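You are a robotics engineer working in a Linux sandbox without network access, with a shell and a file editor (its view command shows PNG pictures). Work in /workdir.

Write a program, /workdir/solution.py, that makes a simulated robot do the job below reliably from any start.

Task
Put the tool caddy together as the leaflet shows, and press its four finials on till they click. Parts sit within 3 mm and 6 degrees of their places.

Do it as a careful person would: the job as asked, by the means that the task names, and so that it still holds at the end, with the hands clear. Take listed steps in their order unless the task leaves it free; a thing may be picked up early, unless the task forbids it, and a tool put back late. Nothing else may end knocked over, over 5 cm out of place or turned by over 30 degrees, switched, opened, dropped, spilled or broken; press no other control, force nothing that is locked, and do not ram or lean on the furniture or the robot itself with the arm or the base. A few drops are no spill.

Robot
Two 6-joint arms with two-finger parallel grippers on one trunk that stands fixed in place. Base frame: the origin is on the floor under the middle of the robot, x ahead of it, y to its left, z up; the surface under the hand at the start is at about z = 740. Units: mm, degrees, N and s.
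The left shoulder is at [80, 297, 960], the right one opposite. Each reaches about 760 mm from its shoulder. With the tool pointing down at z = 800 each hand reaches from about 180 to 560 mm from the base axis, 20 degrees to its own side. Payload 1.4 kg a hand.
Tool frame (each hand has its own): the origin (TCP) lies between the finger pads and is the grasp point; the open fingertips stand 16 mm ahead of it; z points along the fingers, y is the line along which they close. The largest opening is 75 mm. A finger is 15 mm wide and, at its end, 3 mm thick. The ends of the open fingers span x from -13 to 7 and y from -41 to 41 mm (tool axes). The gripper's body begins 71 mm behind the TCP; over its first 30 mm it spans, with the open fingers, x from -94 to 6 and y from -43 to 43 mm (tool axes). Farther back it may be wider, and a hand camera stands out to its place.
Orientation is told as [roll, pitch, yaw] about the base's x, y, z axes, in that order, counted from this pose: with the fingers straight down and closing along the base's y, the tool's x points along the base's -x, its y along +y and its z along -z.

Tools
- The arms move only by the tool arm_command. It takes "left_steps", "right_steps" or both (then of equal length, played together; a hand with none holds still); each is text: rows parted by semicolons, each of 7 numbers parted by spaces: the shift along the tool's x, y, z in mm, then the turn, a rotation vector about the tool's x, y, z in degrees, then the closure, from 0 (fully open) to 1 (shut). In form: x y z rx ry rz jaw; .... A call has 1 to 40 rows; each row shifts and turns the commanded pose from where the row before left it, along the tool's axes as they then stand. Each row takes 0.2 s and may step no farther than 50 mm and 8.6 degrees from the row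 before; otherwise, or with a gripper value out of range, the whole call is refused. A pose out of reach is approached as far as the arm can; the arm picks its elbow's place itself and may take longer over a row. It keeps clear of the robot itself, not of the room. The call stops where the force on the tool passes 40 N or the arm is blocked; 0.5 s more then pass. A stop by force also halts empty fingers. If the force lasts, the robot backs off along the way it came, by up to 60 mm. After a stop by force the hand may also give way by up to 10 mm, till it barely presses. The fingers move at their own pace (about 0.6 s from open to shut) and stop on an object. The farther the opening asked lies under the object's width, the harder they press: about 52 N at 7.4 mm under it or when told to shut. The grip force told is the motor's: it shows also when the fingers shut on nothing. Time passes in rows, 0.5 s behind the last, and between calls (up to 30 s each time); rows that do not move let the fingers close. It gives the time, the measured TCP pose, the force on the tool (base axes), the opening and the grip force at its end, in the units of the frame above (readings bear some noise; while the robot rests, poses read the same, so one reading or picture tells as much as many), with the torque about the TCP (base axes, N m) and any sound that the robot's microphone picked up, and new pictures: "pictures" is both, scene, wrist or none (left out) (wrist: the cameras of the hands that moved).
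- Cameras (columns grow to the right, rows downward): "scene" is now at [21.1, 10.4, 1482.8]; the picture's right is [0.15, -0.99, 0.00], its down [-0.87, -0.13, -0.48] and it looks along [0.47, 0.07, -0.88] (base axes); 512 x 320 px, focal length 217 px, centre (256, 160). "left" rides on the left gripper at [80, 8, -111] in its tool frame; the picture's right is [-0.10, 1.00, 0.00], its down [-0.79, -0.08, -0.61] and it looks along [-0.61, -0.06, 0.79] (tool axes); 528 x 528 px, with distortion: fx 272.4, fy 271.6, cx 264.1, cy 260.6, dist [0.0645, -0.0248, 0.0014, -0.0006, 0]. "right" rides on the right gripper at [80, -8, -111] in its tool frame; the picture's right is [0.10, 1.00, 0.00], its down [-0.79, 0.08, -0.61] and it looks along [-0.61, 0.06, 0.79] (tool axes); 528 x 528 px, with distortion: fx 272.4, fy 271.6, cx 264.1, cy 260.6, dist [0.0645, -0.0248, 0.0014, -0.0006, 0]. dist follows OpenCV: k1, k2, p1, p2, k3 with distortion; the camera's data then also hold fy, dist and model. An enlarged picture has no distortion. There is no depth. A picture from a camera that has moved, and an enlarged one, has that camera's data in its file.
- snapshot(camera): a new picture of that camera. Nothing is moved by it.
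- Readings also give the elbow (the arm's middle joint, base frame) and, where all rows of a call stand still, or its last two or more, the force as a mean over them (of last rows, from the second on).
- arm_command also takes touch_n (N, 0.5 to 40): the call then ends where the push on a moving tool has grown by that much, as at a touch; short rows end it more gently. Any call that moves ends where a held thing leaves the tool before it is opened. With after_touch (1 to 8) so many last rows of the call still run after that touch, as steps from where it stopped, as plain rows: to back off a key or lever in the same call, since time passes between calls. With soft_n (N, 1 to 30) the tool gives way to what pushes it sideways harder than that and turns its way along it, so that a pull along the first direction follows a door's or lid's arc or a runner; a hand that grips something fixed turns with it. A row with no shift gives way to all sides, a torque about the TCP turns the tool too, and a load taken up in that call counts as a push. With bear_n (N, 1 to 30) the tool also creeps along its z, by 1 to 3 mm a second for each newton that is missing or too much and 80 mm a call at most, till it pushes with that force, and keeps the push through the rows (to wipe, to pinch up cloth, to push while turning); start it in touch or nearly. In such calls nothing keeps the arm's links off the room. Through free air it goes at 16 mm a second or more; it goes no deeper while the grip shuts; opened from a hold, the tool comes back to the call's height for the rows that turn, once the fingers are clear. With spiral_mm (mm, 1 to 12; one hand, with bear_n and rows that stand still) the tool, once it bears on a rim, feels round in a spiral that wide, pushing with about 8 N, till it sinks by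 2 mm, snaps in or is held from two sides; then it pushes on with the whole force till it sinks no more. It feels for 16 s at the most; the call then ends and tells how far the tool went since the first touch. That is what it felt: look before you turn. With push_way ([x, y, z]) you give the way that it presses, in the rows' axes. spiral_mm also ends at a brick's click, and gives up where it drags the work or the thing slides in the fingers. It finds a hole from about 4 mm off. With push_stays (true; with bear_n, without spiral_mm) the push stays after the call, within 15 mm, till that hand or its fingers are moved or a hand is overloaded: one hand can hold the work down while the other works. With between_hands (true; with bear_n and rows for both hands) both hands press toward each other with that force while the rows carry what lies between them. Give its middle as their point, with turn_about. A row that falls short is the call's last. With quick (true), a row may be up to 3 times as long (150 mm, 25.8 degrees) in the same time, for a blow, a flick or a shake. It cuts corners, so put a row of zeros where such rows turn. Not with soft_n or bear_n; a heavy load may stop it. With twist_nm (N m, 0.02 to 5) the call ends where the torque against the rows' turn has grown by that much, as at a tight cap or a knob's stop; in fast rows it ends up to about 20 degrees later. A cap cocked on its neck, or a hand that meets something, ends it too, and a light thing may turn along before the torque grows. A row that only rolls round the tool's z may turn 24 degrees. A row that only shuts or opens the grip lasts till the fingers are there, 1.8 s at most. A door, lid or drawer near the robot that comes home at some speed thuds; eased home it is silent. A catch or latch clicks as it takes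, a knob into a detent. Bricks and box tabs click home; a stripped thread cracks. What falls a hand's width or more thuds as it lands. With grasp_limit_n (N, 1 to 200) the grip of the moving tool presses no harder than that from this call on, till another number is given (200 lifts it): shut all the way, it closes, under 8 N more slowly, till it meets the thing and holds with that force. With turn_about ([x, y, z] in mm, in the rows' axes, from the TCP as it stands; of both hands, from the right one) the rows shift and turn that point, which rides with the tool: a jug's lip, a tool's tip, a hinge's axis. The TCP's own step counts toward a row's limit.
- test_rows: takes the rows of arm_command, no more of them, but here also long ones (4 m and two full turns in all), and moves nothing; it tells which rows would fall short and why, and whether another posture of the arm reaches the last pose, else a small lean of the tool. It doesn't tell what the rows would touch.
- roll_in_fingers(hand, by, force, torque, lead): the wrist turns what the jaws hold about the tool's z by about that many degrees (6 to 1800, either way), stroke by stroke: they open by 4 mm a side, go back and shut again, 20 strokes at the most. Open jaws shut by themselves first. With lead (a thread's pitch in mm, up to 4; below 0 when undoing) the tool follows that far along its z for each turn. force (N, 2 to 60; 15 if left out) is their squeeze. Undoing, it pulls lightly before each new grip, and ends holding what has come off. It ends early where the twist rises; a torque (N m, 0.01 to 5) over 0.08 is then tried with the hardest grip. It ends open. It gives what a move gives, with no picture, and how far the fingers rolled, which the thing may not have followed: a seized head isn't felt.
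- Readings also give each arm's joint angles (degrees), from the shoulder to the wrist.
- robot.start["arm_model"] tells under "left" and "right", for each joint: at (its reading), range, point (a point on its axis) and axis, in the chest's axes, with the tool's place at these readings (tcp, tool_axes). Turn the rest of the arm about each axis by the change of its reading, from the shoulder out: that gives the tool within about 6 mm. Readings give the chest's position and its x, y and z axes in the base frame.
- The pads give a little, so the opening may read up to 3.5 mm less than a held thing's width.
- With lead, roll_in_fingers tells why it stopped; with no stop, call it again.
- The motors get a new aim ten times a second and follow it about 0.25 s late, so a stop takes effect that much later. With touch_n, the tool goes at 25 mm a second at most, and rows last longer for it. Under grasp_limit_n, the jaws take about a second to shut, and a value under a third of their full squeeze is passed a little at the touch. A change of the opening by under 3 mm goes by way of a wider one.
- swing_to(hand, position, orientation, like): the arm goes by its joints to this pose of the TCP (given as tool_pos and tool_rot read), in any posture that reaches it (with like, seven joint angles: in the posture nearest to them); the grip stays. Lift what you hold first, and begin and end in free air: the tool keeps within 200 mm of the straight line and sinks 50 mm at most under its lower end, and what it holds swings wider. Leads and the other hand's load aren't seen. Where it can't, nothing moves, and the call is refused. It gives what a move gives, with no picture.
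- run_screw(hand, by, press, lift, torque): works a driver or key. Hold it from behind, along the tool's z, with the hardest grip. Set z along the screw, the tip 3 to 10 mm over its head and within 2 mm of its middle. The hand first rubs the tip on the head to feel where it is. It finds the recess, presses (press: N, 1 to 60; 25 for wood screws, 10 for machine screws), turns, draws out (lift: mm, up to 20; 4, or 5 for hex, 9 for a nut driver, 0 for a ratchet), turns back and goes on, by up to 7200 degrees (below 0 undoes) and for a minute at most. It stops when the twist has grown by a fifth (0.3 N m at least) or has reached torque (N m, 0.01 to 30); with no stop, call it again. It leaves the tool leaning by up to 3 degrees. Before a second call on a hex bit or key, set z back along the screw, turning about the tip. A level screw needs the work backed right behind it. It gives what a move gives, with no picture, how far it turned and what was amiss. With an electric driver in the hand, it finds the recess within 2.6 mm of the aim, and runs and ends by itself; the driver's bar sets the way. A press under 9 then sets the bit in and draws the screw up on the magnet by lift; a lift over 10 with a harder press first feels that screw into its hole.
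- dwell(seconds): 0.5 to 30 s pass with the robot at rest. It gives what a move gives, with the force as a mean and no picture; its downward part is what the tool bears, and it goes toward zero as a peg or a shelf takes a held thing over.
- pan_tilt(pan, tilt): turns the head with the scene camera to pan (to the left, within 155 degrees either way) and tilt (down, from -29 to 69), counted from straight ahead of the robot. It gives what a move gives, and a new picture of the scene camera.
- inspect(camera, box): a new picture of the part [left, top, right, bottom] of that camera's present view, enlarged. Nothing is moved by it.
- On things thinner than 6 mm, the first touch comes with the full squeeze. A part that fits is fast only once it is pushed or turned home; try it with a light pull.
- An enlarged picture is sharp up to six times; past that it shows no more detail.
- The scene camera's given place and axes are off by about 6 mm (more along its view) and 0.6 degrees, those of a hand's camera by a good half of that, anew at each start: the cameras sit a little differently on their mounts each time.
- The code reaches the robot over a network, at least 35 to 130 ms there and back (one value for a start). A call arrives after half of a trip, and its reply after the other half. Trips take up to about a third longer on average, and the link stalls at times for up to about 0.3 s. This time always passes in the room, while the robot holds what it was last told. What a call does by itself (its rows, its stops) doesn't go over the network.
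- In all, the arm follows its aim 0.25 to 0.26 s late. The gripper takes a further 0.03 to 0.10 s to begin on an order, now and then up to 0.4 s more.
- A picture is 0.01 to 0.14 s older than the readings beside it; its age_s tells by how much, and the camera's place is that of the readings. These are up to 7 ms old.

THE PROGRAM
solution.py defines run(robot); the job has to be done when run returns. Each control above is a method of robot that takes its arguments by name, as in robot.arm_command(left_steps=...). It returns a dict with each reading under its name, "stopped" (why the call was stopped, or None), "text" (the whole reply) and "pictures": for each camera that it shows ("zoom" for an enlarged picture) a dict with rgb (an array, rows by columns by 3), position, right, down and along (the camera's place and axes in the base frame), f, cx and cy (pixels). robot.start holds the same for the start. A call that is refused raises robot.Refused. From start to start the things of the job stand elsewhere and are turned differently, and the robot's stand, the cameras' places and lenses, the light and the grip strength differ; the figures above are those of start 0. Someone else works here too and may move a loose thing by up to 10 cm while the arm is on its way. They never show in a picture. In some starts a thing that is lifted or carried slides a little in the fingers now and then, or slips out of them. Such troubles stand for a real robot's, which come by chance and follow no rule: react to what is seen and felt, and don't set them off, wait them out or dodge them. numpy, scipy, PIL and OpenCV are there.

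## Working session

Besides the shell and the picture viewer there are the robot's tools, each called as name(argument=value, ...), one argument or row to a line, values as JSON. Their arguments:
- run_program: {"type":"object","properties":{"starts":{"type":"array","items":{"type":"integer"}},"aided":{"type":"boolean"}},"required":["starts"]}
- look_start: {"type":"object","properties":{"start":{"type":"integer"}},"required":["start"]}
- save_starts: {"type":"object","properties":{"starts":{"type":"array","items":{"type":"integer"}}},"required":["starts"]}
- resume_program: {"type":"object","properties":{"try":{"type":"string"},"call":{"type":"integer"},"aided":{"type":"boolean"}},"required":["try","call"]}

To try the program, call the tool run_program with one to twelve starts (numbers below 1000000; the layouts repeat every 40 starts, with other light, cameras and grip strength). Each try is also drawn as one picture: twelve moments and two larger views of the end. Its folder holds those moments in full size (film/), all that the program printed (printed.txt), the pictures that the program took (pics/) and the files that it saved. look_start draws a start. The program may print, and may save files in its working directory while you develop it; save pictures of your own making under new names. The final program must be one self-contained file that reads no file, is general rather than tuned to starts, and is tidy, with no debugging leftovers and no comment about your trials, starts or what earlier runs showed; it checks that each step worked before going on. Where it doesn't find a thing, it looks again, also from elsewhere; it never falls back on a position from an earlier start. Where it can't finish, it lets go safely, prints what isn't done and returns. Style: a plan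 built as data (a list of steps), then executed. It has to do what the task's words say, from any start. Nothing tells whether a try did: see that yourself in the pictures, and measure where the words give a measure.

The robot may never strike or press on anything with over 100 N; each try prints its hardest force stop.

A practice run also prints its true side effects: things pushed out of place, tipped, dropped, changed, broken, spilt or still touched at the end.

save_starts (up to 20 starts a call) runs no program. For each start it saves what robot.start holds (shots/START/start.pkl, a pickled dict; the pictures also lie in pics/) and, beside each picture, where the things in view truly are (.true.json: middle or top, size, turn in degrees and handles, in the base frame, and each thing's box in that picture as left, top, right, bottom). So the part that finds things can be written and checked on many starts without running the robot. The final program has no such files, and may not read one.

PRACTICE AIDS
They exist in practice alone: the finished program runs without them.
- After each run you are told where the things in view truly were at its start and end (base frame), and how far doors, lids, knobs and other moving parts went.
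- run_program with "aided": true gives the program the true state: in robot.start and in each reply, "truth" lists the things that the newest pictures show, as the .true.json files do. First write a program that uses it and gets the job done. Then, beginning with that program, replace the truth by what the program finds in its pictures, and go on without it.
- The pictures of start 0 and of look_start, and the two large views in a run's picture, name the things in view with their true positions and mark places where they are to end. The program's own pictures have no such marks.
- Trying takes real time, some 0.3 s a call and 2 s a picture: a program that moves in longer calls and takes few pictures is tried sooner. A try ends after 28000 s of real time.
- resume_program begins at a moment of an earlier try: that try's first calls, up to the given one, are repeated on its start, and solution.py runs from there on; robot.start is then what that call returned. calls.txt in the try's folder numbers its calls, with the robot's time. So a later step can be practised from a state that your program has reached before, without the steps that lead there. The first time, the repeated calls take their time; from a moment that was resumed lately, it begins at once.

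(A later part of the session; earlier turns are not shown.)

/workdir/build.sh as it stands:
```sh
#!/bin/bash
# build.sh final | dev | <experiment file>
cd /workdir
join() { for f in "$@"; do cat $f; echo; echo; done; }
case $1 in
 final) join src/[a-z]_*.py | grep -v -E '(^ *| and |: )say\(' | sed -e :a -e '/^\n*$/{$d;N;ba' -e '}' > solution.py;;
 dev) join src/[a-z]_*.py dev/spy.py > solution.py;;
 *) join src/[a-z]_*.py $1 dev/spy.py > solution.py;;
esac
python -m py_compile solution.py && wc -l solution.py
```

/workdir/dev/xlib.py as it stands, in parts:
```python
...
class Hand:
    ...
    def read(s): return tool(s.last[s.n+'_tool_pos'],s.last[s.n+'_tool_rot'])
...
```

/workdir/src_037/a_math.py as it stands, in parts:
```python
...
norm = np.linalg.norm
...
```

View /workdir/runs/039_start23/film.png

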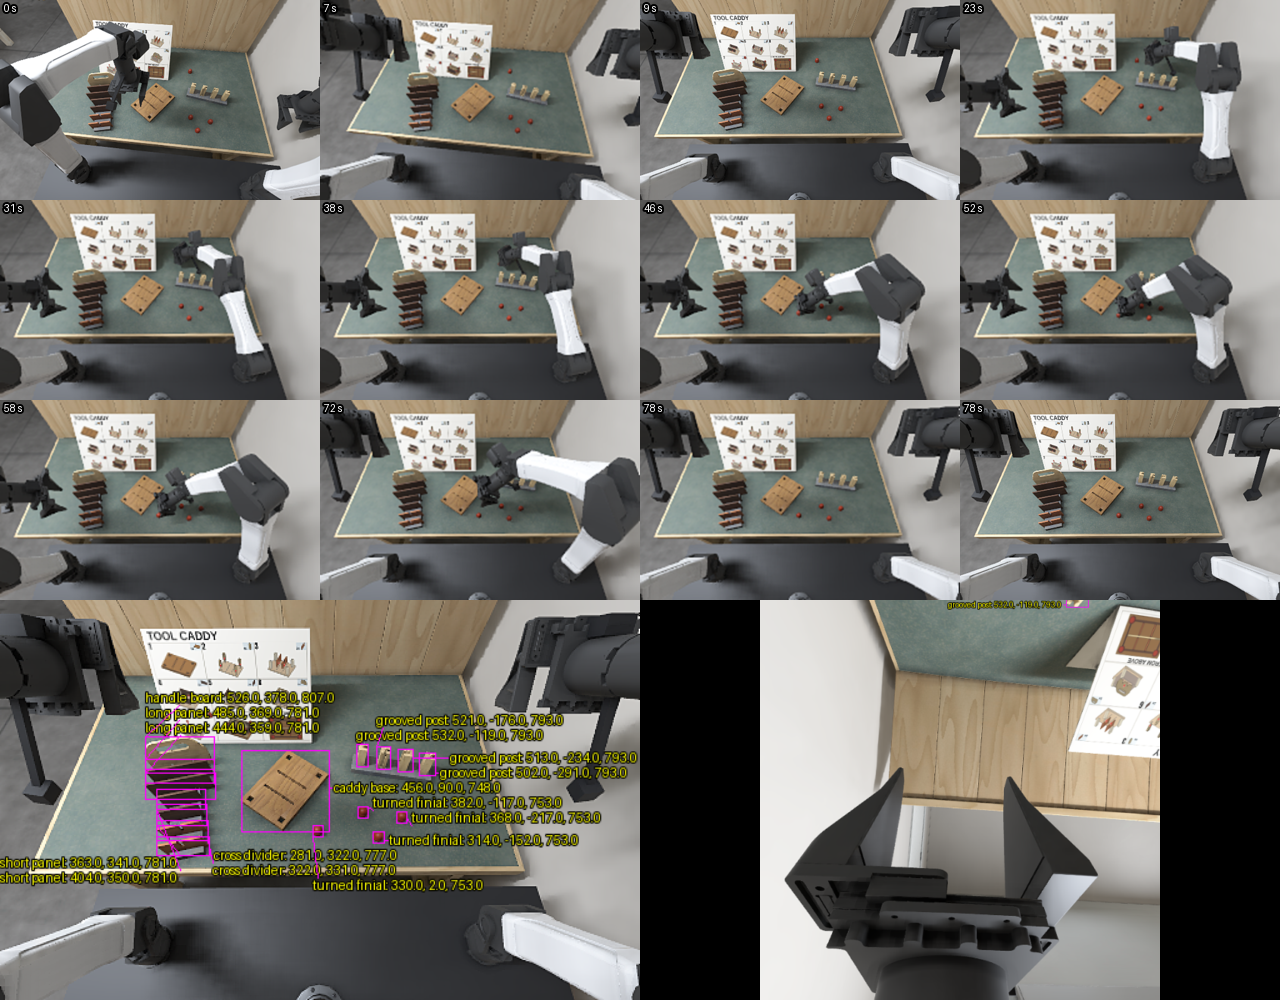

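```bash
cd /workdir && ./build.sh final && python - <<'E'
import ast,re,collections
s=open('solution.py').read(); t=ast.parse(s)
names=collections.Counter(re.findall(r'[A-Za-z_][A-Za-z_0-9]*',s))
for n in ast.walk(t):
    if isinstance(n,(ast.FunctionDef,ast.ClassDef)) and names[n.name]<2: print('unused def',n.name)
    if isinstance(n,ast.Name) and isinstance(n.ctx,ast.Store) and names[n.id]<2: print('unused name',n.id,n.lineno)
for f in ast.walk(t):
    if isinstance(f,ast.FunctionDef):
        st={n.id for n in ast.walk(f) if isinstance(n,ast.Name) and isinstance(n.ctx,ast.Store)}|{a.arg for a in f.args.args}
        ld={n.id for n in ast.walk(f) if isinstance(n,ast.Name) and isinstance(n.ctx,ast.Load)}
        u=st-ld-{'_','self'}
        if u: print(f.name,u)
print(max(map(len,s.splitlines())))
E
grep -n -i -E 'say\(|truth|open\(|pickle|trial|start [0-9]|debug|TODO|print\(' solution.py; cat src/f_ground.py src/d_belief.py
```

```text
2306 solution.py
unused def __getitem__
unused def __post_init__
124
2291:            print(f"Trouble in the step '{step.name}': {trouble}.")
2301:            print("Not done:", "; ".join(later.name for later in PLAN[k:]))
2306:    print("The caddy is put together.")
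# ----------------------------------------------------------------------------
# Finding things roughly, by colour, on a map of the table
# ----------------------------------------------------------------------------

CELL = 2.5
MAP_LOW, MAP_HIGH = np.array([100.0, -650.0]), np.array([900.0, 650.0])


def disc(mm):
    return cv2.getStructuringElement(cv2.MORPH_ELLIPSE, (2 * round(mm / CELL / 2) + 1,) * 2)


def blobs(mask):
    """The connected pieces of a mask as arrays of cells, the largest first."""
    _, labels, stats, _ = cv2.connectedComponentsWithStats(mask.astype(np.uint8))
    return [np.argwhere(labels == k) for k in (1 + np.argsort(-stats[1:, cv2.CC_STAT_AREA]))[:12]]


def filled(size, cells):
    mask = np.zeros(size, np.uint8)
    cv2.fillConvexPoly(mask, cv2.convexHull(np.round(cells[:, ::-1]).astype(np.int32)), 1)
    return mask > 0


class Ground:
    """Pictures from one place, laid onto the plane of the table as hues against the table's own."""

    def __init__(self, views):
        self.eye = views[0].frame[:3, 3]
        self.size = tuple(((MAP_HIGH - MAP_LOW) / CELL).astype(int))
        self.everywhere = points = np.dstack([*self.places(np.indices(self.size).T).T, np.full(self.size, TABLE_Z)])
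        hue, self.seen = np.zeros(self.size + (2,), np.float32), np.zeros(self.size, bool)
        for view in views:
            pixels = view.pixels(points).astype(np.float32)
            inside = view.inside(pixels, -0.5) & ((points - self.eye) @ view.frame[:3, 2] > 50)
            colour = np.log(cv2.remap(cv2.GaussianBlur(view.rgb, (0, 0), 1.0), pixels, None, cv2.INTER_LINEAR,
                                      borderMode=cv2.BORDER_REPLICATE) + 4)
            hue[inside] = (colour[..., [0, 2]] - colour[..., [1]])[inside]
            self.seen |= inside
        own = np.percentile(hue[self.seen], 25, axis=0)
        for _ in range(5):
            own = np.median(hue[self.seen & (norm(hue - own, axis=2) < 0.08)], axis=0)
        self.warmth = (hue - own)[..., 0]
        self.bare = self.seen & (self.warmth < 0.11) & ((hue - own).sum(2) < 0.095)

    @staticmethod
    def places(cells):
        return MAP_LOW + CELL * np.asarray(cells)

    def cells(self, points):
        """Where points show on the map."""
        rays = points - self.eye
        return ((self.eye + rays * (TABLE_Z - self.eye[2]) / np.minimum(rays[:, 2:], -1))[:, :2] - MAP_LOW) / CELL

    def cover(self, solids, grow=0.0):
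        mask = np.zeros(self.size, np.uint8)
        for shape, frame in solids:
            for block in shape.blocks:
                cells = np.clip(np.round(self.cells(carry(frame, block))[:, ::-1]), -5000, 5000)
                cv2.fillConvexPoly(mask, cv2.convexHull(cells.astype(np.int32)), 1)
        return cv2.dilate(mask, disc(grow)) > 0

    def wide(self, mask):
        """The cells of the large pieces of a mask."""
        pieces = blobs(cv2.morphologyEx(mask.astype(np.uint8), cv2.MORPH_OPEN, disc(30)))
        return [cells for cells in pieces if len(cells) * CELL ** 2 > 6000]

    def match(self, solids, near, yaws, unknown):
        """The best (score, pose) for each yaw of a group of solids, drawn as it would look at the place `near`."""
        picture = np.where(self.seen & ~unknown, 1.0 - 2.0 * self.bare, 0.0).astype(np.float32)
        found = []
        for yaw in yaws:
            inside = self.cover([(shape, flat(*near, 0, yaw) @ frame) for shape, frame in solids])
            ring = (cv2.distanceTransform((~inside).astype(np.uint8), cv2.DIST_L2, 3) < 18 / CELL) & ~inside
            centre = np.round((np.asarray(near) - MAP_LOW) / CELL).astype(int)
            span = np.vstack([np.argwhere(ring), centre])
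            low, high = span.min(0), span.max(0) + 1
            pattern = (inside / inside.sum() - ring / ring.sum())[low[0]:high[0], low[1]:high[1]] / 2
            scores = cv2.filter2D(picture, -1, pattern.astype(np.float32), anchor=(centre - low)[::-1].tolist(),
                                  borderType=cv2.BORDER_CONSTANT)
            best = np.unravel_index(scores.argmax(), self.size)
            found.append((scores[best], flat(*self.places(best), 0, yaw)))
        return sorted(found, key=lambda pair: -pair[0])

    def find(self, solids, unknown):
        """The likeliest (score, pose) of a group of solids, first one way round and then the other."""
        guesses = [self.match(solids, (450, y), range(0, 360, 20), unknown)[0] for y in (-280, 0, 280)]
        best = max(guesses, key=lambda pair: pair[0])[1]
        return [self.match(solids, np.clip(best[:2, 3], MAP_LOW + 1, MAP_HIGH - 3),
                           yaw_of(best) + flip + np.arange(-12, 13, 4), unknown)[0] for flip in (0, 180)]

    def finials(self, unknown):
        """The places of the red things of a finial's size."""
        red = cv2.morphologyEx(((self.warmth > 0.75) & ~unknown).astype(np.uint8), cv2.MORPH_OPEN, disc(6))
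        shrink = 1 - 12 / (self.eye[2] - TABLE_Z)
        return [self.eye[:2] + shrink * (self.places(cells.mean(0)) - self.eye[:2])
                for cells in blobs(red) if 110 < len(cells) * (CELL * shrink) ** 2 < 1500]
# ----------------------------------------------------------------------------
# What is believed about the arms, the cameras and the things, and how firmly
# ----------------------------------------------------------------------------

class Belief:
    """A Kalman filter over keyed blocks of numbers."""

    def __init__(self):
        self.slots, self.mean, self.spread = {}, np.zeros(0), np.zeros((0, 0))

    def __getitem__(self, key):
        return self.mean[self.slots[key]]

    def save(self):
        return self.mean.copy(), self.spread.copy()

    def restore(self, saved):
        self.mean, self.spread = (array.copy() for array in saved)

    def start(self, key, doubt, mean=0.0):
        if key not in self.slots:
            self.slots[key] = len(self.mean) + np.arange(len(doubt))
            self.mean, self.spread = np.pad(self.mean, (0, len(doubt))), np.pad(self.spread, (0, len(doubt)))
        self.loosen(key, doubt, keep=0.0)
        self.mean[self.slots[key]] = mean

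    def loosen(self, key, doubt, keep=1.0):
        at = self.slots[key]
        keep = np.broadcast_to(keep, at.shape)
        self.mean[at] *= keep
        self.spread[at] *= keep[:, None]
        self.spread[:, at] *= keep
        self.spread[at, at] += np.square(doubt)

    def freedom(self, cameras, body):
        """The motions that a body may have before each camera, and how the belief follows each of them."""
        at = np.concatenate([self.slots[key] for key in dict.fromkeys(sum((each.keys() for each in cameras), body.keys()))])
        backs, rates = [inv(body.frame()) @ camera.frame() for camera in cameras], []
        for k in at:
            self.mean[k] += 0.01
            changes = [back @ inv(camera.frame()) @ body.frame() for back, camera in zip(backs, cameras)]
            self.mean[k] -= 0.01
            rates.append(100 * np.ravel([(change[:3, 3], turn_of(change)) for change in changes]))
        rates, least = np.array(rates), np.diag(([0.04] * 3 + [0.02] * 3) * len(cameras)) ** 2
        root = np.linalg.cholesky(rates.T @ self.spread[np.ix_(at, at)] @ rates + least)
        return twists_of(body.frame()) @ root.reshape(len(cameras), 6, -1), self.spread[:, at] @ rates @ inv(root).T

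    def learn(self, gain, amounts, spread=None):
        self.mean += gain @ amounts
        if spread is not None:
            self.spread -= gain @ (np.eye(len(amounts)) - spread) @ gain.T


class Body:
    """A thing or a camera. It sits at `seat` on its holder, give or take a slack that the belief keeps."""

    def __init__(self, belief, name, shape=None, kind=None):
        self.belief, self.name, self.shape, self.kind = belief, name, shape, kind
        self.holder, self.seat, self.pivot, self.fitted = None, None, None, False
        self.hold, self.taken_from, self.last_seen = None, None, None

    def put(self, holder, seat, doubt, pivot=(0, 0, 0)):
        self.holder, self.seat, self.pivot = holder, seat, np.array(pivot)
        self.belief.start(self, doubt)

    def loosen(self, doubt):
        """Adds doubt along its own axes or, if it has no holder, along the room's."""
        at = self.belief.slots[self]
        root = np.kron(np.eye(2), np.eye(3) if self.holder else self.seat[:3, :3].T) * doubt
        self.belief.spread[np.ix_(at, at)] += root @ root.T

    def local(self):
        moved, axes = self.belief[self][:3], turn(self.belief[self][3:])
        return self.seat @ pose(moved + self.pivot - axes @ self.pivot, axes)

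    def frame(self):
        return self.holder.frame() @ self.local() if self.holder else self.local()

    def keys(self):
        return [self] + (self.holder.keys() if self.holder else [])

    def solid(self):
        return self.shape, self.frame()


def on_table(shift_mm, turn_deg):
    """The doubt about something that stands flat."""
    return shift_mm, shift_mm, 0, 0, 0, turn_deg


def observe(looks, body, others, along=(), least=0.5, doubt=None):
    """Fits a body, and what goes along with it, to the views of each camera; learns if the fit is good. Gives its score."""
    belief, before = body.belief, body.belief.save()
    if doubt is not None:
        body.loosen(doubt)
    for first in (True, False):
        bases, gain = belief.freedom(looks, body)
        sights = []
        for camera, basis in zip(looks, bases):
            for view in looks[camera]:
                view.frame = camera.frame()
                sights.append(Sight(view, [TRUNK] + [other.solid() for other in others], basis))
        things = [thing.solid() for thing in (body, *along)]
        fit = fit_things(sights, things) if first else refine(sights, things, np.zeros(gain.shape[1]), (2, 2))
        if fit.score < least:
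            belief.restore(before)
            break
        corners = carry(body.frame(), body.shape.corners)
        small = all(norm(carry(sight.motion(fit.amounts), corners) - corners, axis=1).max() < 2.5 for sight in sights)
        belief.learn(gain, fit.amounts, fit.spread if small or not first else None)
        if small:
            break
    return fit.score
```

```bash
cd /workdir && rm -rf src_040 && cp -r src src_040 && md5sum solution.py
```

```text
6c9504e033fc8177984f5230024aeea1  solution.py
```

run_program(
  starts=[400,401,402,403,404,405,406,407,408,423,425,431],
)

```text
start 400: the program ran to its end; ended at 927 s after 550 calls; force stops 1, the hardest at 40 N; side effects: none; picture: runs/040_start400/film.png
truly, at the start (base frame, mm): caddy base middle [406.0, 79.0, 748.0], turned -66.0 degrees; grooved post middle [449.0, -109.0, 793.0], turned -102.0 degrees; grooved post middle [437.0, -165.0, 793.0], turned 168.0 degrees; grooved post middle [424.0, -222.0, 793.0], turned -12.0 degrees; grooved post middle [412.0, -279.0, 793.0], turned -102.0 degrees; cross divider middle [285.0, 377.0, 777.0], turned -101.0 degrees; short panel middle [367.0, 361.0, 781.0], turned -101.0 degrees; long panel middle [450.0, 346.0, 781.0], turned -101.0 degrees; cross divider middle [326.0, 369.0, 777.0], turned -101.0 degrees; short panel middle [409.0, 354.0, 781.0], turned -101.0 degrees; long panel middle [491.0, 338.0, 781.0], turned -101.0 degrees; handle board middle [533.0, 331.0, 807.0], turned -101.0 degrees; turned finial middle [561.0, 34.0, 753.0], turned -20.0 degrees; turned finial middle [245.0, 214.0, 753.0], turned -156.0 degrees; turned finial middle [251.0, -160.0, 753.0], turned 30.0 degrees; turned finial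 middle [249.0, -79.0, 753.0], turned -6.0 degrees
truly, at the end (base frame, mm): caddy base middle [407.0, 79.0, 748.0], turned -66.0 degrees; grooved post middle [420.0, 176.0, 789.0], turned -155.0 degrees; grooved post middle [489.0, 25.0, 789.0], turned 114.0 degrees; grooved post middle [392.0, -18.0, 789.0], turned 24.0 degrees; grooved post middle [324.0, 133.0, 789.0], turned -66.0 degrees; cross divider middle [418.0, 54.0, 780.0], turned -156.0 degrees; short panel middle [440.0, 3.0, 791.0], turned -156.0 degrees; long panel middle [455.0, 101.0, 791.0], turned 115.0 degrees; cross divider middle [395.0, 105.0, 780.0], turned -155.0 degrees; short panel middle [372.0, 154.0, 791.0], turned -156.0 degrees; long panel middle [358.0, 58.0, 791.0], turned 114.0 degrees; handle board middle [407.0, 80.0, 817.0], turned 115.0 degrees; turned finial middle [489.0, 25.0, 839.0], turned 17.0 degrees; turned finial middle [392.0, -18.0, 839.0], turned 169.0 degrees; turned finial middle [421.0, 176.0, 839.0], turned -177.0 degrees; turned finial middle [324.0, 133.0, 839.0], turned -26.0 degrees
The caddy is put together.

start 401: the program ran to its end; ended at 1264 s after 756 calls; force stops 0; side effects: none; picture: runs/040_start401/film.png
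truly, at the start (base frame, mm): caddy base middle [424.0, 135.0, 748.0], turned 151.0 degrees; grooved post middle [487.0, -73.0, 793.0], turned -84.0 degrees; grooved post middle [494.0, -131.0, 793.0], turned -174.0 degrees; grooved post middle [500.0, -188.0, 793.0], turned 6.0 degrees; grooved post middle [506.0, -246.0, 793.0], turned -84.0 degrees; cross divider middle [361.0, 388.0, 777.0], turned -95.0 degrees; short panel middle [445.0, 380.0, 781.0], turned -95.0 degrees; long panel middle [528.0, 372.0, 781.0], turned -95.0 degrees; cross divider middle [403.0, 384.0, 777.0], turned -95.0 degrees; short panel middle [486.0, 376.0, 781.0], turned -95.0 degrees; long panel middle [570.0, 368.0, 781.0], turned -95.0 degrees; handle board middle [612.0, 365.0, 807.0], turned -95.0 degrees; turned finial middle [422.0, -11.0, 753.0], turned -106.0 degrees; turned finial middle [576.0, -121.0, 753.0], turned 26.0 degrees; turned finial middle [357.0, -78.0, 753.0], turned -110.0 degrees; turned finial middle [622.0, -287.0, 753.0], turned -58.0 degrees
truly, at the end (base frame, mm): caddy base middle [337.0, 77.0, 748.0], turned 152.0 degrees; grooved post middle [289.0, 163.0, 789.0], turned -118.0 degrees; grooved post middle [386.0, -9.0, 789.0], turned 62.0 degrees; grooved post middle [239.0, 69.0, 789.0], turned -28.0 degrees; cross divider middle [361.0, 64.0, 780.0], turned 62.0 degrees; short panel middle [410.0, 37.0, 791.0], turned 62.0 degrees; long panel middle [312.0, 30.0, 791.0], turned 152.0 degrees; cross divider middle [312.0, 91.0, 780.0], turned 62.0 degrees; short panel middle [264.0, 117.0, 791.0], turned 62.0 degrees; long panel middle [362.0, 124.0, 791.0], turned 152.0 degrees; handle board middle [337.0, 78.0, 817.0], turned 151.0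 degrees; turned finial middle [386.0, -9.0, 839.0], turned -83.0 degrees; turned finial middle [239.0, 69.0, 839.0], turned 120.0 degrees; turned finial middle [436.0, 85.0, 839.0], turned -33.0 degrees; turned finial middle [289.0, 163.0, 839.0], turned 37.0 degrees; post rack middle [494.0, -160.0, 750.0], turned -82.0 degrees
The caddy is put together.

start 402: the program ran to its end; ended at 1204 s after 743 calls; force stops 0; side effects: none; picture: runs/040_start402/film.png
truly, at the start (base frame, mm): caddy base middle [432.0, 107.0, 748.0], turned 14.0 degrees; grooved post middle [580.0, -40.0, 793.0], turned -107.0 degrees; grooved post middle [563.0, -96.0, 793.0], turned 163.0 degrees; grooved post middle [547.0, -151.0, 793.0], turned -17.0 degrees; grooved post middle [530.0, -207.0, 793.0], turned -107.0 degrees; cross divider middle [343.0, 411.0, 777.0], turned -104.0 degrees; short panel middle [425.0, 391.0, 781.0], turned -104.0 degrees; long panel middle [506.0, 371.0, 781.0], turned -104.0 degrees; cross divider middle [384.0, 401.0, 777.0], turned -104.0 degrees; short panel middle [465.0, 381.0, 781.0], turned -104.0 degrees; long panel middle [547.0, 361.0, 781.0], turned -104.0 degrees; handle board middle [588.0, 351.0, 807.0], turned -104.0 degrees; turned finial middle [403.0, -122.0, 753.0], turned -119.0 degrees; turned finial middle [663.0, -145.0, 753.0], turned -147.0 degrees; turned finial middle [537.0, -322.0, 753.0], turned -159.0 degrees; turned finial middle [687.0, -234.0, 753.0], turned -156.0 degrees
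truly, at the end (base frame, mm): caddy base middle [432.0, 107.0, 748.0], turned 14.0 degrees; grooved post middle [500.0, 179.0, 789.0], turned -166.0 degrees; grooved post middle [526.0, 76.0, 789.0], turned 104.0 degrees; grooved post middle [365.0, 36.0, 789.0], turned 14.0 degrees; grooved post middle [339.0, 139.0, 789.0], turned -76.0 degrees; cross divider middle [459.0, 115.0, 780.0], turned 104.0 degrees; short panel middle [513.0, 127.0, 791.0], turned 105.0 degrees; long panel middle [445.0, 56.0, 791.0], turned -166.0 degrees; cross divider middle [405.0, 101.0, 780.0], turned 104.0 degrees; short panel middle [351.0, 88.0, 791.0], turned 104.0 degrees; long panel middle [420.0, 159.0, 791.0], turned -166.0 degrees; handle board middle [431.0, 108.0, 817.0], turned -166.0 degrees; turned finial middle [500.0, 179.0, 839.0], turned -8.0 degrees; turned finial middle [365.0, 36.0, 839.0], turned -161.0 degrees; turned finial middle [339.0, 139.0, 839.0], turned -99.0 degrees; turned finial middle [526.0, 76.0, 839.0], turned -114.0 degrees
The caddy is put together.

start 403: the program ran to its end; ended at 1199 s after 740 calls; force stops 0; side effects: none; picture: runs/040_start403/film.png
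truly, at the start (base frame, mm): caddy base middle [520.0, 26.0, 748.0], turned 34.0 degrees; grooved post middle [595.0, -219.0, 793.0], turned -108.0 degrees; grooved post middle [576.0, -274.0, 793.0], turned 162.0 degrees; grooved post middle [540.0, -384.0, 793.0], turned -108.0 degrees; cross divider middle [489.0, 234.0, 777.0], turned -84.0 degrees; short panel middle [572.0, 243.0, 781.0], turned -84.0 degrees; long panel middle [656.0, 252.0, 781.0], turned -84.0 degrees; cross divider middle [531.0, 238.0, 777.0], turned -84.0 degrees; short panel middle [614.0, 248.0, 781.0], turned -84.0 degrees; long panel middle [698.0, 257.0, 781.0], turned -84.0 degrees; handle board middle [739.0, 262.0, 807.0], turned -84.0 degrees; turned finial middle [456.0, -185.0, 753.0], turned 145.0 degrees; turned finial middle [518.0, -460.0, 753.0], turned 86.0 degrees; turned finial middle [389.0, -134.0, 753.0], turned 75.0 degrees; turned finial middle [459.0, -454.0, 753.0], turned -146.0 degrees; post rack middle [567.0, -302.0, 750.0], turned -108.0 degrees
truly, at the end (base frame, mm): caddy base middle [391.0, 19.0, 748.0], turned 94.0 degrees; grooved post middle [343.0, -67.0, 789.0], turned 4.0 degrees; grooved post middle [439.0, 106.0, 789.0], turned -176.0 degrees; grooved post middle [449.0, -60.0, 789.0], turned 94.0 degrees; grooved post middle [332.0, 99.0, 789.0], turned -86.0 degrees; cross divider middle [392.0, -9.0, 780.0], turned 4.0 degrees; short panel middle [395.0, -63.0, 791.0], turned 3.0 degrees; long panel middle [444.0, 22.0, 791.0], turned -87.0 degrees; cross divider middle [388.0, 47.0, 780.0], turned 4.0 degrees; short panel middle [385.0, 102.0, 791.0], turned 4.0 degrees; long panel middle [337.0, 17.0, 791.0], turned -86.0 degrees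; handle board middle [390.0, 19.0, 817.0], turned -85.0 degrees; turned finial middle [439.0, 106.0, 839.0], turned 178.0 degrees; turned finial middle [332.0, 99.0, 839.0], turned -120.0 degrees; turned finial middle [449.0, -60.0, 839.0], turned 93.0 degrees; turned finial middle [343.0, -67.0, 839.0], turned 8.0 degrees
The caddy is put together.

start 404: the program ran to its end; ended at 995 s after 616 calls; force stops 0; side effects: none; picture: runs/040_start404/film.png
truly, at the start (base frame, mm): caddy base middle [517.0, 2.0, 748.0], turned 16.0 degrees; grooved post middle [412.0, -161.0, 793.0], turned -73.0 degrees; grooved post middle [429.0, -216.0, 793.0], turned -163.0 degrees; grooved post middle [445.0, -272.0, 793.0], turned 17.0 degrees; grooved post middle [462.0, -327.0, 793.0], turned -73.0 degrees; cross divider middle [352.0, 294.0, 777.0], turned -84.0 degrees; short panel middle [436.0, 302.0, 781.0], turned -84.0 degrees; long panel middle [519.0, 311.0, 781.0], turned -84.0 degrees; cross divider middle [394.0, 298.0, 777.0], turned -84.0 degrees; short panel middle [477.0, 307.0, 781.0], turned -84.0 degrees; long panel middle [561.0, 315.0, 781.0], turned -84.0 degrees; handle board middle [603.0, 320.0, 807.0], turned -84.0 degrees; turned finial middle [548.0, -312.0, 753.0], turned -59.0 degrees; turned finial middle [274.0, -453.0, 753.0], turned 126.0 degrees; turned finial middle [324.0, -334.0, 753.0], turned -68.0 degrees; turned finial middle [298.0, -63.0, 753.0], turned -46.0 degrees
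truly, at the end (base frame, mm): caddy base middle [373.0, 51.0, 748.0], turned -14.0 degrees; grooved post middle [279.0, 20.0, 789.0], turned -14.0 degrees; grooved post middle [305.0, 122.0, 789.0], turned -104.0 degrees; grooved post middle [441.0, -20.0, 789.0], turned 76.0 degrees; cross divider middle [400.0, 45.0, 780.0], turned -104.0 degrees; short panel middle [292.0, 71.0, 791.0], turned -104.0 degrees; long panel middle [359.0, 0.0, 791.0], turned -14.0 degrees; cross divider middle [345.0, 58.0, 780.0], turned -104.0 degrees; short panel middle [453.0, 31.0, 791.0], turned -104.0 degrees; long panel middle [385.0, 103.0, 791.0], turned -14.0 degrees; handle board middle [372.0, 52.0, 817.0], turned -13.0 degrees; turned finial middle [279.0, 20.0, 839.0], turned 51.0 degrees; turned finial middle [441.0, -20.0, 839.0], turned 143.0 degrees; turned finial middle [305.0, 122.0, 839.0], turned 21.0 degrees; turned finial middle [466.0, 83.0, 839.0], turned 55.0 degrees; post rack middle [437.0, -244.0, 750.0], turned -73.0 degrees
The caddy is put together.

start 405: the program ran to its end; ended at 958 s after 571 calls; force stops 0; side effects: none; picture: runs/040_start405/film.png
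truly, at the start (base frame, mm): caddy base middle [331.0, 149.0, 748.0], turned -173.0 degrees; grooved post middle [378.0, -87.0, 793.0], turned -77.0 degrees; grooved post middle [391.0, -143.0, 793.0], turned -167.0 degrees; grooved post middle [404.0, -200.0, 793.0], turned 13.0 degrees; grooved post middle [417.0, -256.0, 793.0], turned -77.0 degrees; cross divider middle [274.0, 423.0, 777.0], turned -96.0 degrees; short panel middle [357.0, 414.0, 781.0], turned -96.0 degrees; long panel middle [440.0, 405.0, 781.0], turned -96.0 degrees; cross divider middle [315.0, 418.0, 777.0], turned -96.0 degrees; short panel middle [399.0, 409.0, 781.0], turned -96.0 degrees; long panel middle [482.0, 400.0, 781.0], turned -96.0 degrees; handle board middle [524.0, 395.0, 807.0], turned -96.0 degrees; turned finial middle [384.0, 23.0, 753.0], turned 40.0 degrees; turned finial middle [481.0, 27.0, 753.0], turned -132.0 degrees; turned finial middle [456.0, -319.0, 753.0], turned 180.0 degrees; turned finial middle [311.0, -7.0, 753.0], turned -134.0 degrees
truly, at the end (base frame, mm): caddy base middle [331.0, 149.0, 748.0], turned -173.0 degrees; grooved post middle [242.0, 192.0, 789.0], turned -83.0 degrees; grooved post middle [407.0, 212.0, 789.0], turned -173.0 degrees; grooved post middle [420.0, 106.0, 789.0], turned 97.0 degrees; grooved post middle [255.0, 87.0, 789.0], turned 7.0 degrees; cross divider middle [303.0, 146.0, 780.0], turned 97.0 degrees; short panel middle [248.0, 139.0, 791.0], turned 97.0 degrees; long panel middle [325.0, 202.0, 791.0], turned -173.0 degrees; cross divider middle [358.0, 152.0, 780.0], turned 97.0 degrees; short panel middle [413.0, 159.0, 791.0], turned 97.0 degrees; long panel middle [337.0, 96.0, 791.0], turned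 -173.0 degrees; handle board middle [330.0, 149.0, 817.0], turned -173.0 degrees; turned finial middle [407.0, 212.0, 839.0], turned 121.0 degrees; turned finial middle [255.0, 87.0, 839.0], turned 119.0 degrees; turned finial middle [242.0, 192.0, 839.0], turned -84.0 degrees; turned finial middle [420.0, 106.0, 839.0], turned -83.0 degrees
The caddy is put together.

start 406: the program ran to its end; ended at 1262 s after 760 calls; force stops 0; side effects: none; picture: runs/040_start406/film.png
truly, at the start (base frame, mm): caddy base middle [459.0, 190.0, 748.0], turned -172.0 degrees; grooved post middle [536.0, -88.0, 793.0], turned -115.0 degrees; grooved post middle [511.0, -141.0, 793.0], turned 155.0 degrees; grooved post middle [487.0, -193.0, 793.0], turned -25.0 degrees; grooved post middle [462.0, -246.0, 793.0], turned -115.0 degrees; cross divider middle [252.0, 369.0, 777.0], turned -81.0 degrees; short panel middle [335.0, 382.0, 781.0], turned -81.0 degrees; long panel middle [418.0, 396.0, 781.0], turned -81.0 degrees; cross divider middle [293.0, 376.0, 777.0], turned -81.0 degrees; short panel middle [376.0, 389.0, 781.0], turned -81.0 degrees; long panel middle [459.0, 403.0, 781.0], turned -81.0 degrees; handle board middle [501.0, 410.0, 807.0], turned -81.0 degrees; turned finial middle [333.0, -171.0, 753.0], turned -38.0 degrees; turned finial middle [509.0, -9.0, 753.0], turned 58.0 degrees; turned finial middle [231.0, 200.0, 753.0], turned 169.0 degrees; turned finial middle [376.0, -250.0, 753.0], turned -98.0 degrees
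truly, at the end (base frame, mm): caddy base middle [343.0, 26.0, 748.0], turned -176.0 degrees; grooved post middle [257.0, 73.0, 789.0], turned -86.0 degrees; grooved post middle [422.0, 85.0, 789.0], turned -176.0 degrees; grooved post middle [430.0, -21.0, 789.0], turned 95.0 degrees; grooved post middle [264.0, -33.0, 789.0], turned 3.0 degrees; cross divider middle [371.0, 29.0, 780.0], turned -86.0 degrees; short panel middle [260.0, 21.0, 791.0], turned 94.0 degrees; long panel middle [348.0, -27.0, 791.0], turned -176.0 degrees; cross divider middle [316.0, 23.0, 780.0], turned 95.0 degrees; short panel middle [425.0, 33.0, 791.0], turned 94.0 degrees; long panel middle [339.0, 79.0, 791.0], turned -176.0 degrees; handle board middle [343.0, 26.0, 817.0], turned -173.0 degrees; turned finial middle [422.0, 85.0, 839.0], turned 117.0 degrees; turned finial middle [264.0, -33.0, 839.0], turned 162.0 degrees; turned finial middle [257.0, 73.0, 839.0], turned 38.0 degrees; turned finial middle [430.0, -21.0, 839.0], turned 27.0 degrees
Trouble in the step 'stand the four posts in the base': the base is not where it was.
Trouble in the step 'press the four finials on': the finial does not sit right.
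The caddy is put together.

start 407: the program ran to its end; ended at 1030 s after 619 calls; force stops 0; side effects: none; picture: runs/040_start407/film.png
truly, at the start (base frame, mm): caddy base middle [358.0, 34.0, 748.0], turned -18.0 degrees; grooved post middle [438.0, -243.0, 793.0], turned -111.0 degrees; grooved post middle [417.0, -297.0, 793.0], turned 159.0 degrees; grooved post middle [396.0, -351.0, 793.0], turned -21.0 degrees; grooved post middle [375.0, -406.0, 793.0], turned -111.0 degrees; cross divider middle [362.0, 305.0, 777.0], turned -99.0 degrees; short panel middle [445.0, 292.0, 781.0], turned -99.0 degrees; long panel middle [528.0, 280.0, 781.0], turned -99.0 degrees; cross divider middle [404.0, 298.0, 777.0], turned -99.0 degrees; short panel middle [487.0, 286.0, 781.0], turned -99.0 degrees; long panel middle [570.0, 273.0, 781.0], turned -99.0 degrees; handle board middle [611.0, 267.0, 807.0], turned -99.0 degrees; turned finial middle [447.0, -165.0, 753.0], turned -78.0 degrees; turned finial middle [348.0, -101.0, 753.0], turned -20.0 degrees; turned finial middle [299.0, -203.0, 753.0], turned -70.0 degrees; turned finial middle [301.0, -359.0, 753.0], turned 36.0 degrees
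truly, at the end (base frame, mm): caddy base middle [358.0, 34.0, 748.0], turned -18.0 degrees; grooved post middle [296.0, 111.0, 789.0], turned -108.0 degrees; grooved post middle [454.0, 59.0, 789.0], turned 161.0 degrees; grooved post middle [420.0, -42.0, 789.0], turned 72.0 degrees; grooved post middle [262.0, 11.0, 789.0], turned -18.0 degrees; cross divider middle [384.0, 26.0, 780.0], turned 72.0 degrees; short panel middle [437.0, 8.0, 791.0], turned 72.0 degrees; long panel middle [374.0, 86.0, 791.0], turned 162.0 degrees; cross divider middle [331.0, 43.0, 780.0], turned 72.0 degrees; short panel middle [279.0, 61.0, 791.0], turned 72.0 degrees; long panel middle [341.0, -15.0, 791.0], turned 161.0 degrees; handle board middle [357.0, 34.0, 817.0], turned 162.0 degrees; turned finial middle [262.0, 11.0, 839.0], turned 23.0 degrees; turned finial middle [454.0, 59.0, 839.0], turned 39.0 degrees; turned finial middle [296.0, 111.0, 839.0], turned -121.0 degrees; turned finial middle [420.0, -42.0, 839.0], turned 33.0 degrees
The caddy is put together.

start 408: the program ran to its end; ended at 1148 s after 707 calls; force stops 0; side effects: none; picture: runs/040_start408/film.png
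truly, at the start (base frame, mm): caddy base middle [539.0, 99.0, 748.0], turned 84.0 degrees; grooved post middle [556.0, -126.0, 793.0], turned -89.0 degrees; grooved post middle [558.0, -184.0, 793.0], turned -179.0 degrees; grooved post middle [559.0, -242.0, 793.0], turned 1.0 degrees; grooved post middle [561.0, -300.0, 793.0], turned -89.0 degrees; cross divider middle [361.0, 382.0, 777.0], turned -101.0 degrees; short panel middle [443.0, 366.0, 781.0], turned -101.0 degrees; long panel middle [526.0, 351.0, 781.0], turned -101.0 degrees; cross divider middle [402.0, 374.0, 777.0], turned -101.0 degrees; short panel middle [484.0, 358.0, 781.0], turned -101.0 degrees; long panel middle [567.0, 343.0, 781.0], turned -101.0 degrees; handle board middle [608.0, 335.0, 807.0], turned -101.0 degrees; turned finial middle [323.0, -156.0, 753.0], turned 94.0 degrees; turned finial middle [377.0, -52.0, 753.0], turned 101.0 degrees; turned finial middle [645.0, -60.0, 753.0], turned -173.0 degrees; turned finial middle [417.0, -123.0, 753.0], turned 157.0 degrees
truly, at the end (base frame, mm): caddy base middle [386.0, -24.0, 748.0], turned 83.0 degrees; grooved post middle [324.0, -101.0, 789.0], turned -7.0 degrees; grooved post middle [449.0, 52.0, 789.0], turned 172.0 degrees; grooved post middle [430.0, -113.0, 789.0], turned 83.0 degrees; grooved post middle [343.0, 64.0, 789.0], turned -97.0 degrees; cross divider middle [383.0, -52.0, 780.0], turned 173.0 degrees; short panel middle [378.0, -107.0, 791.0], turned 174.0 degrees; long panel middle [439.0, -31.0, 791.0], turned 84.0 degrees; cross divider middle [389.0, 4.0, 780.0], turned 173.0 degrees; short panel middle [396.0, 59.0, 791.0], turned 173.0 degrees; long panel middle [334.0, -19.0, 791.0],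 turned -97.0 degrees; handle board middle [386.0, -24.0, 817.0], turned 83.0 degrees; turned finial middle [430.0, -113.0, 839.0], turned 112.0 degrees; turned finial middle [324.0, -101.0, 839.0], turned -174.0 degrees; turned finial middle [449.0, 52.0, 839.0], turned 150.0 degrees; turned finial middle [343.0, 64.0, 839.0], turned -106.0 degrees
The caddy is put together.

start 423: the program ran to its end; ended at 1108 s after 689 calls; force stops 0; side effects: none; picture: runs/040_start423/film.png
truly, at the start (base frame, mm): caddy base middle [456.0, 90.0, 748.0], turned -36.0 degrees; grooved post middle [532.0, -119.0, 793.0], turned -100.0 degrees; grooved post middle [522.0, -176.0, 793.0], turned 170.0 degrees; grooved post middle [512.0, -233.0, 793.0], turned -10.0 degrees; grooved post middle [502.0, -290.0, 793.0], turned -100.0 degrees; cross divider middle [281.0, 322.0, 777.0], turned -77.0 degrees; short panel middle [362.0, 341.0, 781.0], turned -77.0 degrees; long panel middle [444.0, 360.0, 781.0], turned -77.0 degrees; cross divider middle [322.0, 332.0, 777.0], turned -77.0 degrees; short panel middle [403.0, 350.0, 781.0], turned -77.0 degrees; long panel middle [485.0, 369.0, 781.0], turned -77.0 degrees; handle board middle [526.0, 378.0, 807.0], turned -77.0 degrees; turned finial middle [368.0, -217.0, 753.0], turned -143.0 degrees; turned finial middle [382.0, -117.0, 753.0], turned -114.0 degrees; turned finial middle [314.0, -151.0, 753.0], turned -154.0 degrees; turned finial middle [696.0, -112.0, 753.0], turned -31.0 degrees
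truly, at the end (base frame, mm): caddy base middle [373.0, 63.0, 748.0], turned -66.0 degrees; grooved post middle [387.0, 161.0, 789.0], turned -156.0 degrees; grooved post middle [456.0, 9.0, 789.0], turned 114.0 degrees; grooved post middle [359.0, -35.0, 789.0], turned 24.0 degrees; grooved post middle [290.0, 117.0, 789.0], turned -66.0 degrees; cross divider middle [361.0, 88.0, 780.0], turned 24.0 degrees; short panel middle [407.0, -13.0, 791.0], turned 24.0 degrees; long panel middle [421.0, 85.0, 791.0], turned -66.0 degrees; cross divider middle [384.0, 37.0, 780.0], turned 24.0 degrees; short panel middle [338.0, 139.0, 791.0], turned 25.0 degrees; long panel middle [324.0, 41.0, 791.0], turned -66.0 degrees; handle board middle [373.0, 62.0, 817.0], turned -65.0 degrees; turned finial middle [290.0, 117.0, 839.0], turned 1.0 degrees; turned finial middle [359.0, -35.0, 839.0], turned -179.0 degrees; turned finial middle [387.0, 161.0, 839.0], turned -26.0 degrees; turned finial middle [456.0, 9.0, 839.0], turned 90.0 degrees
The caddy is put together.

start 425: the program ran to its end; ended at 1139 s after 721 calls; force stops 0; side effects: none; picture: runs/040_start425/film.png
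truly, at the start (base frame, mm): caddy base middle [486.0, 204.0, 748.0], turned 169.0 degrees; grooved post middle [601.0, -32.0, 793.0], turned -115.0 degrees; grooved post middle [577.0, -85.0, 793.0], turned 155.0 degrees; grooved post middle [552.0, -138.0, 793.0], turned -25.0 degrees; grooved post middle [528.0, -190.0, 793.0], turned -115.0 degrees; cross divider middle [354.0, 357.0, 777.0], turned -61.0 degrees; short panel middle [427.0, 397.0, 781.0], turned -61.0 degrees; long panel middle [501.0, 438.0, 781.0], turned -61.0 degrees; cross divider middle [391.0, 377.0, 777.0], turned -61.0 degrees; short panel middle [464.0, 418.0, 781.0], turned -61.0 degrees; long panel middle [538.0, 458.0, 781.0], turned -61.0 degrees; handle board middle [574.0, 479.0, 807.0], turned -61.0 degrees; turned finial middle [346.0, 31.0, 753.0], turned -72.0 degrees; turned finial middle [421.0, -165.0, 753.0], turned -24.0 degrees; turned finial middle [724.0, -290.0, 753.0], turned 105.0 degrees; turned finial middle [373.0, -22.0, 753.0], turned 22.0 degrees
truly, at the end (base frame, mm): caddy base middle [427.0, 139.0, 748.0], turned 140.0 degrees; grooved post middle [398.0, 233.0, 789.0], turned -131.0 degrees; grooved post middle [456.0, 44.0, 789.0], turned 50.0 degrees; grooved post middle [329.0, 152.0, 789.0], turned -40.0 degrees; cross divider middle [448.0, 120.0, 780.0], turned 50.0 degrees; short panel middle [490.0, 85.0, 791.0], turned 50.0 degrees; long panel middle [392.0, 98.0, 791.0], turned -41.0 degrees; cross divider middle [405.0, 156.0, 780.0], turned 50.0 degrees; short panel middle [364.0, 193.0, 791.0], turned 49.0 degrees; long panel middle [461.0, 179.0, 791.0], turned -40.0 degrees; handle board middle [426.0, 139.0, 817.0], turned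 -40.0 degrees; turned finial middle [398.0, 233.0, 839.0], turned -19.0 degrees; turned finial middle [456.0, 44.0, 839.0], turned -18.0 degrees; turned finial middle [329.0, 152.0, 839.0], turned 127.0 degrees; turned finial middle [525.0, 125.0, 839.0], turned 72.0 degrees
The caddy is put together.

start 431: the program ran to its end; ended at 1201 s after 778 calls; force stops 0; side effects: none; picture: runs/040_start431/film.png
truly, at the start (base frame, mm): caddy base middle [484.0, 61.0, 748.0], turned -105.0 degrees; grooved post middle [543.0, -154.0, 793.0], turned -77.0 degrees; grooved post middle [569.0, -267.0, 793.0], turned 13.0 degrees; grooved post middle [582.0, -324.0, 793.0], turned -77.0 degrees; cross divider middle [429.0, 473.0, 777.0], turned -119.0 degrees; short panel middle [502.0, 432.0, 781.0], turned -119.0 degrees; long panel middle [576.0, 391.0, 781.0], turned -119.0 degrees; cross divider middle [466.0, 452.0, 777.0], turned -119.0 degrees; short panel middle [539.0, 411.0, 781.0], turned -119.0 degrees; long panel middle [612.0, 370.0, 781.0], turned -119.0 degrees; handle board middle [649.0, 350.0, 807.0], turned -119.0 degrees; turned finial middle [300.0, 53.0, 753.0], turned -16.0 degrees; turned finial middle [458.0, -360.0, 753.0], turned 81.0 degrees; turned finial middle [680.0, -50.0, 753.0], turned 0.0 degrees; turned finial middle [471.0, -295.0, 753.0], turned -26.0 degrees; post rack middle [562.0, -239.0, 750.0], turned -77.0 degrees
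truly, at the end (base frame, mm): caddy base middle [392.0, 38.0, 748.0], turned -74.0 degrees; grooved post middle [318.0, 103.0, 789.0], turned -74.0 degrees; grooved post middle [420.0, 132.0, 789.0], turned -164.0 degrees; grooved post middle [465.0, -28.0, 789.0], turned 106.0 degrees; grooved post middle [363.0, -57.0, 789.0], turned 15.0 degrees; cross divider middle [383.0, 64.0, 780.0], turned -164.0 degrees; short panel middle [369.0, 117.0, 791.0], turned -164.0 degrees; long panel middle [442.0, 53.0, 791.0], turned 106.0 degrees; cross divider middle [399.0, 10.0, 780.0], turned -164.0 degrees; short panel middle [414.0, -43.0, 791.0], turned -164.0 degrees; long panel middle [340.0, 23.0, 791.0], turned 106.0 degrees; handle board middle [391.0, 38.0, 817.0], turned 106.0 degrees; turned finial middle [318.0, 103.0, 839.0], turned -31.0 degrees; turned finial middle [363.0, -57.0, 839.0], turned 158.0 degrees; turned finial middle [465.0, -28.0, 839.0], turned 37.0 degrees; turned finial middle [420.0, 132.0, 839.0], turned 39.0 degrees
The caddy is put together.
```

```bash
mkdir -p /workdir/dev && cd /workdir && cat > dev/measure.py <<'E'
import sys, numpy as np
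# per line: start | base x y yaw | kind x y z yaw ; ...
SEAT={'p':([(83*a,53*b) for a in(1,-1) for b in(1,-1)],789,0,90),'f':([(83*a,53*b) for a in(1,-1) for b in(1,-1)],839,0,0),
 'd':([(28,0),(-28,0)],780,90,180),'s':([(83,0),(-83,0)],791,90,180),'l':([(0,53),(0,-53)],791,0,180),'h':([(0,0)],817,0,180)}
for line in sys.stdin:
    if not line.strip(): continue
    n,b,ps=line.split('|'); bx,by,yaw=map(float,b.split()); c,s=np.cos(np.radians(yaw)),np.sin(np.radians(yaw)); W=A=0; cnt=''
    for p in ps.split(';'):
        k,*v=p.split(); x,y,z,t=map(float,v); seats,sz,sy,per=SEAT[k]; cnt+=k
        loc=np.array([c*(x-bx)+s*(y-by),-s*(x-bx)+c*(y-by),z])
        W=max(W,min(np.linalg.norm(loc-(*q,sz)) for q in seats))
        if per: A=max(A,abs((t-yaw-sy+per/2)%per-per/2))
    print(n,len(cnt),'parts; worst %.1f mm, %.0f deg'%(W,A))
E
grep -n "POST_X\b.*=\|SLOT_X.*=" src/b_shapes.py | head -3
python dev/measure.py <<'E'
400|407 79 -66|p 420 176 789 -155;p 489 25 789 114;p 392 -18 789 24;p 324 133 789 -66;d 418 54 780 -156;s 440 3 791 -156;l 455 101 791 115;d 395 105 780 -155;s 372 154 791 -156;l 358 58 791 114;h 407 80 817 115;f 489 25 839 0;f 392 -18 839 0;f 421 176 839 0;f 324 133 839 0
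401|337 77 152|p 289 163 789 -118;p 386 -9 789 62;p 239 69 789 -28;d 361 64 780 62;s 410 37 791 62;l 312 30 791 152;d 312 91 780 62;s 264 117 791 62;l 362 124 791 152;h 337 78 817 151;f 386 -9 839 0;f 239 69 839 0;f 436 85 839 0;f 289 163 839 0
402|432 107 14|p 500 179 789 -166;p 526 76 789 104;p 365 36 789 14;p 339 139 789 -76;d 459 115 780 104;s 513 127 791 105;l 445 56 791 -166;d 405 101 780 104;s 351 88 791 104;l 420 159 791 -166;h 431 108 817 -166;f 500 179 839 0;f 365 36 839 0;f 339 139 839 0;f 526 76 839 0
403|391 19 94|p 343 -67 789 4;p 439 106 789 -176;p 449 -60 789 94;p 332 99 789 -86;d 392 -9 780 4;s 395 -63 791 3;l 444 22 791 -87;d 388 47 780 4;s 385 102 791 4;l 337 17 791 -86;h 390 19 817 -85;f 439 106 839 0;f 332 99 839 0;f 449 -60 839 0;f 343 -67 839 0
404|373 51 -14|p 279 20 789 -14;p 305 122 789 -104;p 441 -20 789 76;d 400 45 780 -104;s 292 71 791 -104;l 359 0 791 -14;d 345 58 780 -104;s 453 31 791 -104;l 385 103 791 -14;h 372 52 817 -13;f 279 20 839 0;f 441 -20 839 0;f 305 122 839 0;f 466 83 839 0
405|331 149 -173|p 242 192 789 -83;p 407 212 789 -173;p 420 106 789 97;p 255 87 789 7;d 303 146 780 97;s 248 139 791 97;l 325 202 791 -173;d 358 152 780 97;s 413 159 791 97;l 337 96 791 -173;h 330 149 817 -173;f 407 212 839 0;f 255 87 839 0;f 242 192 839 0;f 420 106 839 0
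406|343 26 -176|p 257 73 789 -86;p 422 85 789 -176;p 430 -21 789 95;p 264 -33 789 3;d 371 29 780 -86;s 260 21 791 94;l 348 -27 791 -176;d 316 23 780 95;s 425 33 791 94;l 339 79 791 -176;h 343 26 817 -173;f 422 85 839 0;f 264 -33 839 0;f 257 73 839 0;f 430 -21 839 0
407|358 34 -18|p 296 111 789 -108;p 454 59 789 161;p 420 -42 789 72;p 262 11 789 -18;d 384 26 780 72;s 437 8 791 72;l 374 86 791 162;d 331 43 780 72;s 279 61 791 72;l 341 -15 791 161;h 357 34 817 162;f 262 11 839 0;f 454 59 839 0;f 296 111 839 0;f 420 -42 839 0
408|386 -24 83|p 324 -101 789 -7;p 449 52 789 172;p 430 -113 789 83;p 343 64 789 -97;d 383 -52 780 173;s 378 -107 791 174;l 439 -31 791 84;d 389 4 780 173;s 396 59 791 173;l 334 -19 791 -97;h 386 -24 817 83;f 430 -113 839 0;f 324 -101 839 0;f 449 52 839 0;f 343 64 839 0
423|373 63 -66|p 387 161 789 -156;p 456 9 789 114;p 359 -35 789 24;p 290 117 789 -66;d 361 88 780 24;s 407 -13 791 24;l 421 85 791 -66;d 384 37 780 24;s 338 139 791 25;l 324 41 791 -66;h 373 62 817 -65;f 290 117 839 0;f 359 -35 839 0;f 387 161 839 0;f 456 9 839 0
425|427 139 140|p 398 233 789 -131;p 456 44 789 50;p 329 152 789 -40;d 448 120 780 50;s 490 85 791 50;l 392 98 791 -41;d 405 156 780 50;s 364 193 791 49;l 461 179 791 -40;h 426 139 817 -40;f 398 233 839 0;f 456 44 839 0;f 329 152 839 0;f 525 125 839 0
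431|392 38 -74|p 318 103 789 -74;p 420 132 789 -164;p 465 -28 789 106;p 363 -57 789 15;d 383 64 780 -164;s 369 117 791 -164;l 442 53 791 106;d 399 10 780 -164;s 414 -43 791 -164;l 340 23 791 106;h 391 38 817 106;f 318 103 839 0;f 363 -57 839 0;f 465 -28 839 0;f 420 132 839 0
E
```

```text
5:POST_X, POST_Y, SLOT_X = 83.0, 53.0, 28.0
400 15 parts; worst 1.7 mm, 1 deg
401 14 parts; worst 1.1 mm, 1 deg
402 15 parts; worst 1.4 mm, 1 deg
403 15 parts; worst 2.0 mm, 1 deg
404 14 parts; worst 1.4 mm, 1 deg
405 15 parts; worst 1.0 mm, 0 deg
406 15 parts; worst 1.4 mm, 3 deg
407 15 parts; worst 1.9 mm, 1 deg
408 15 parts; worst 2.2 mm, 1 deg
423 15 parts; worst 1.3 mm, 1 deg
425 14 parts; worst 1.3 mm, 1 deg
431 15 parts; worst 1.6 mm, 1 deg
```

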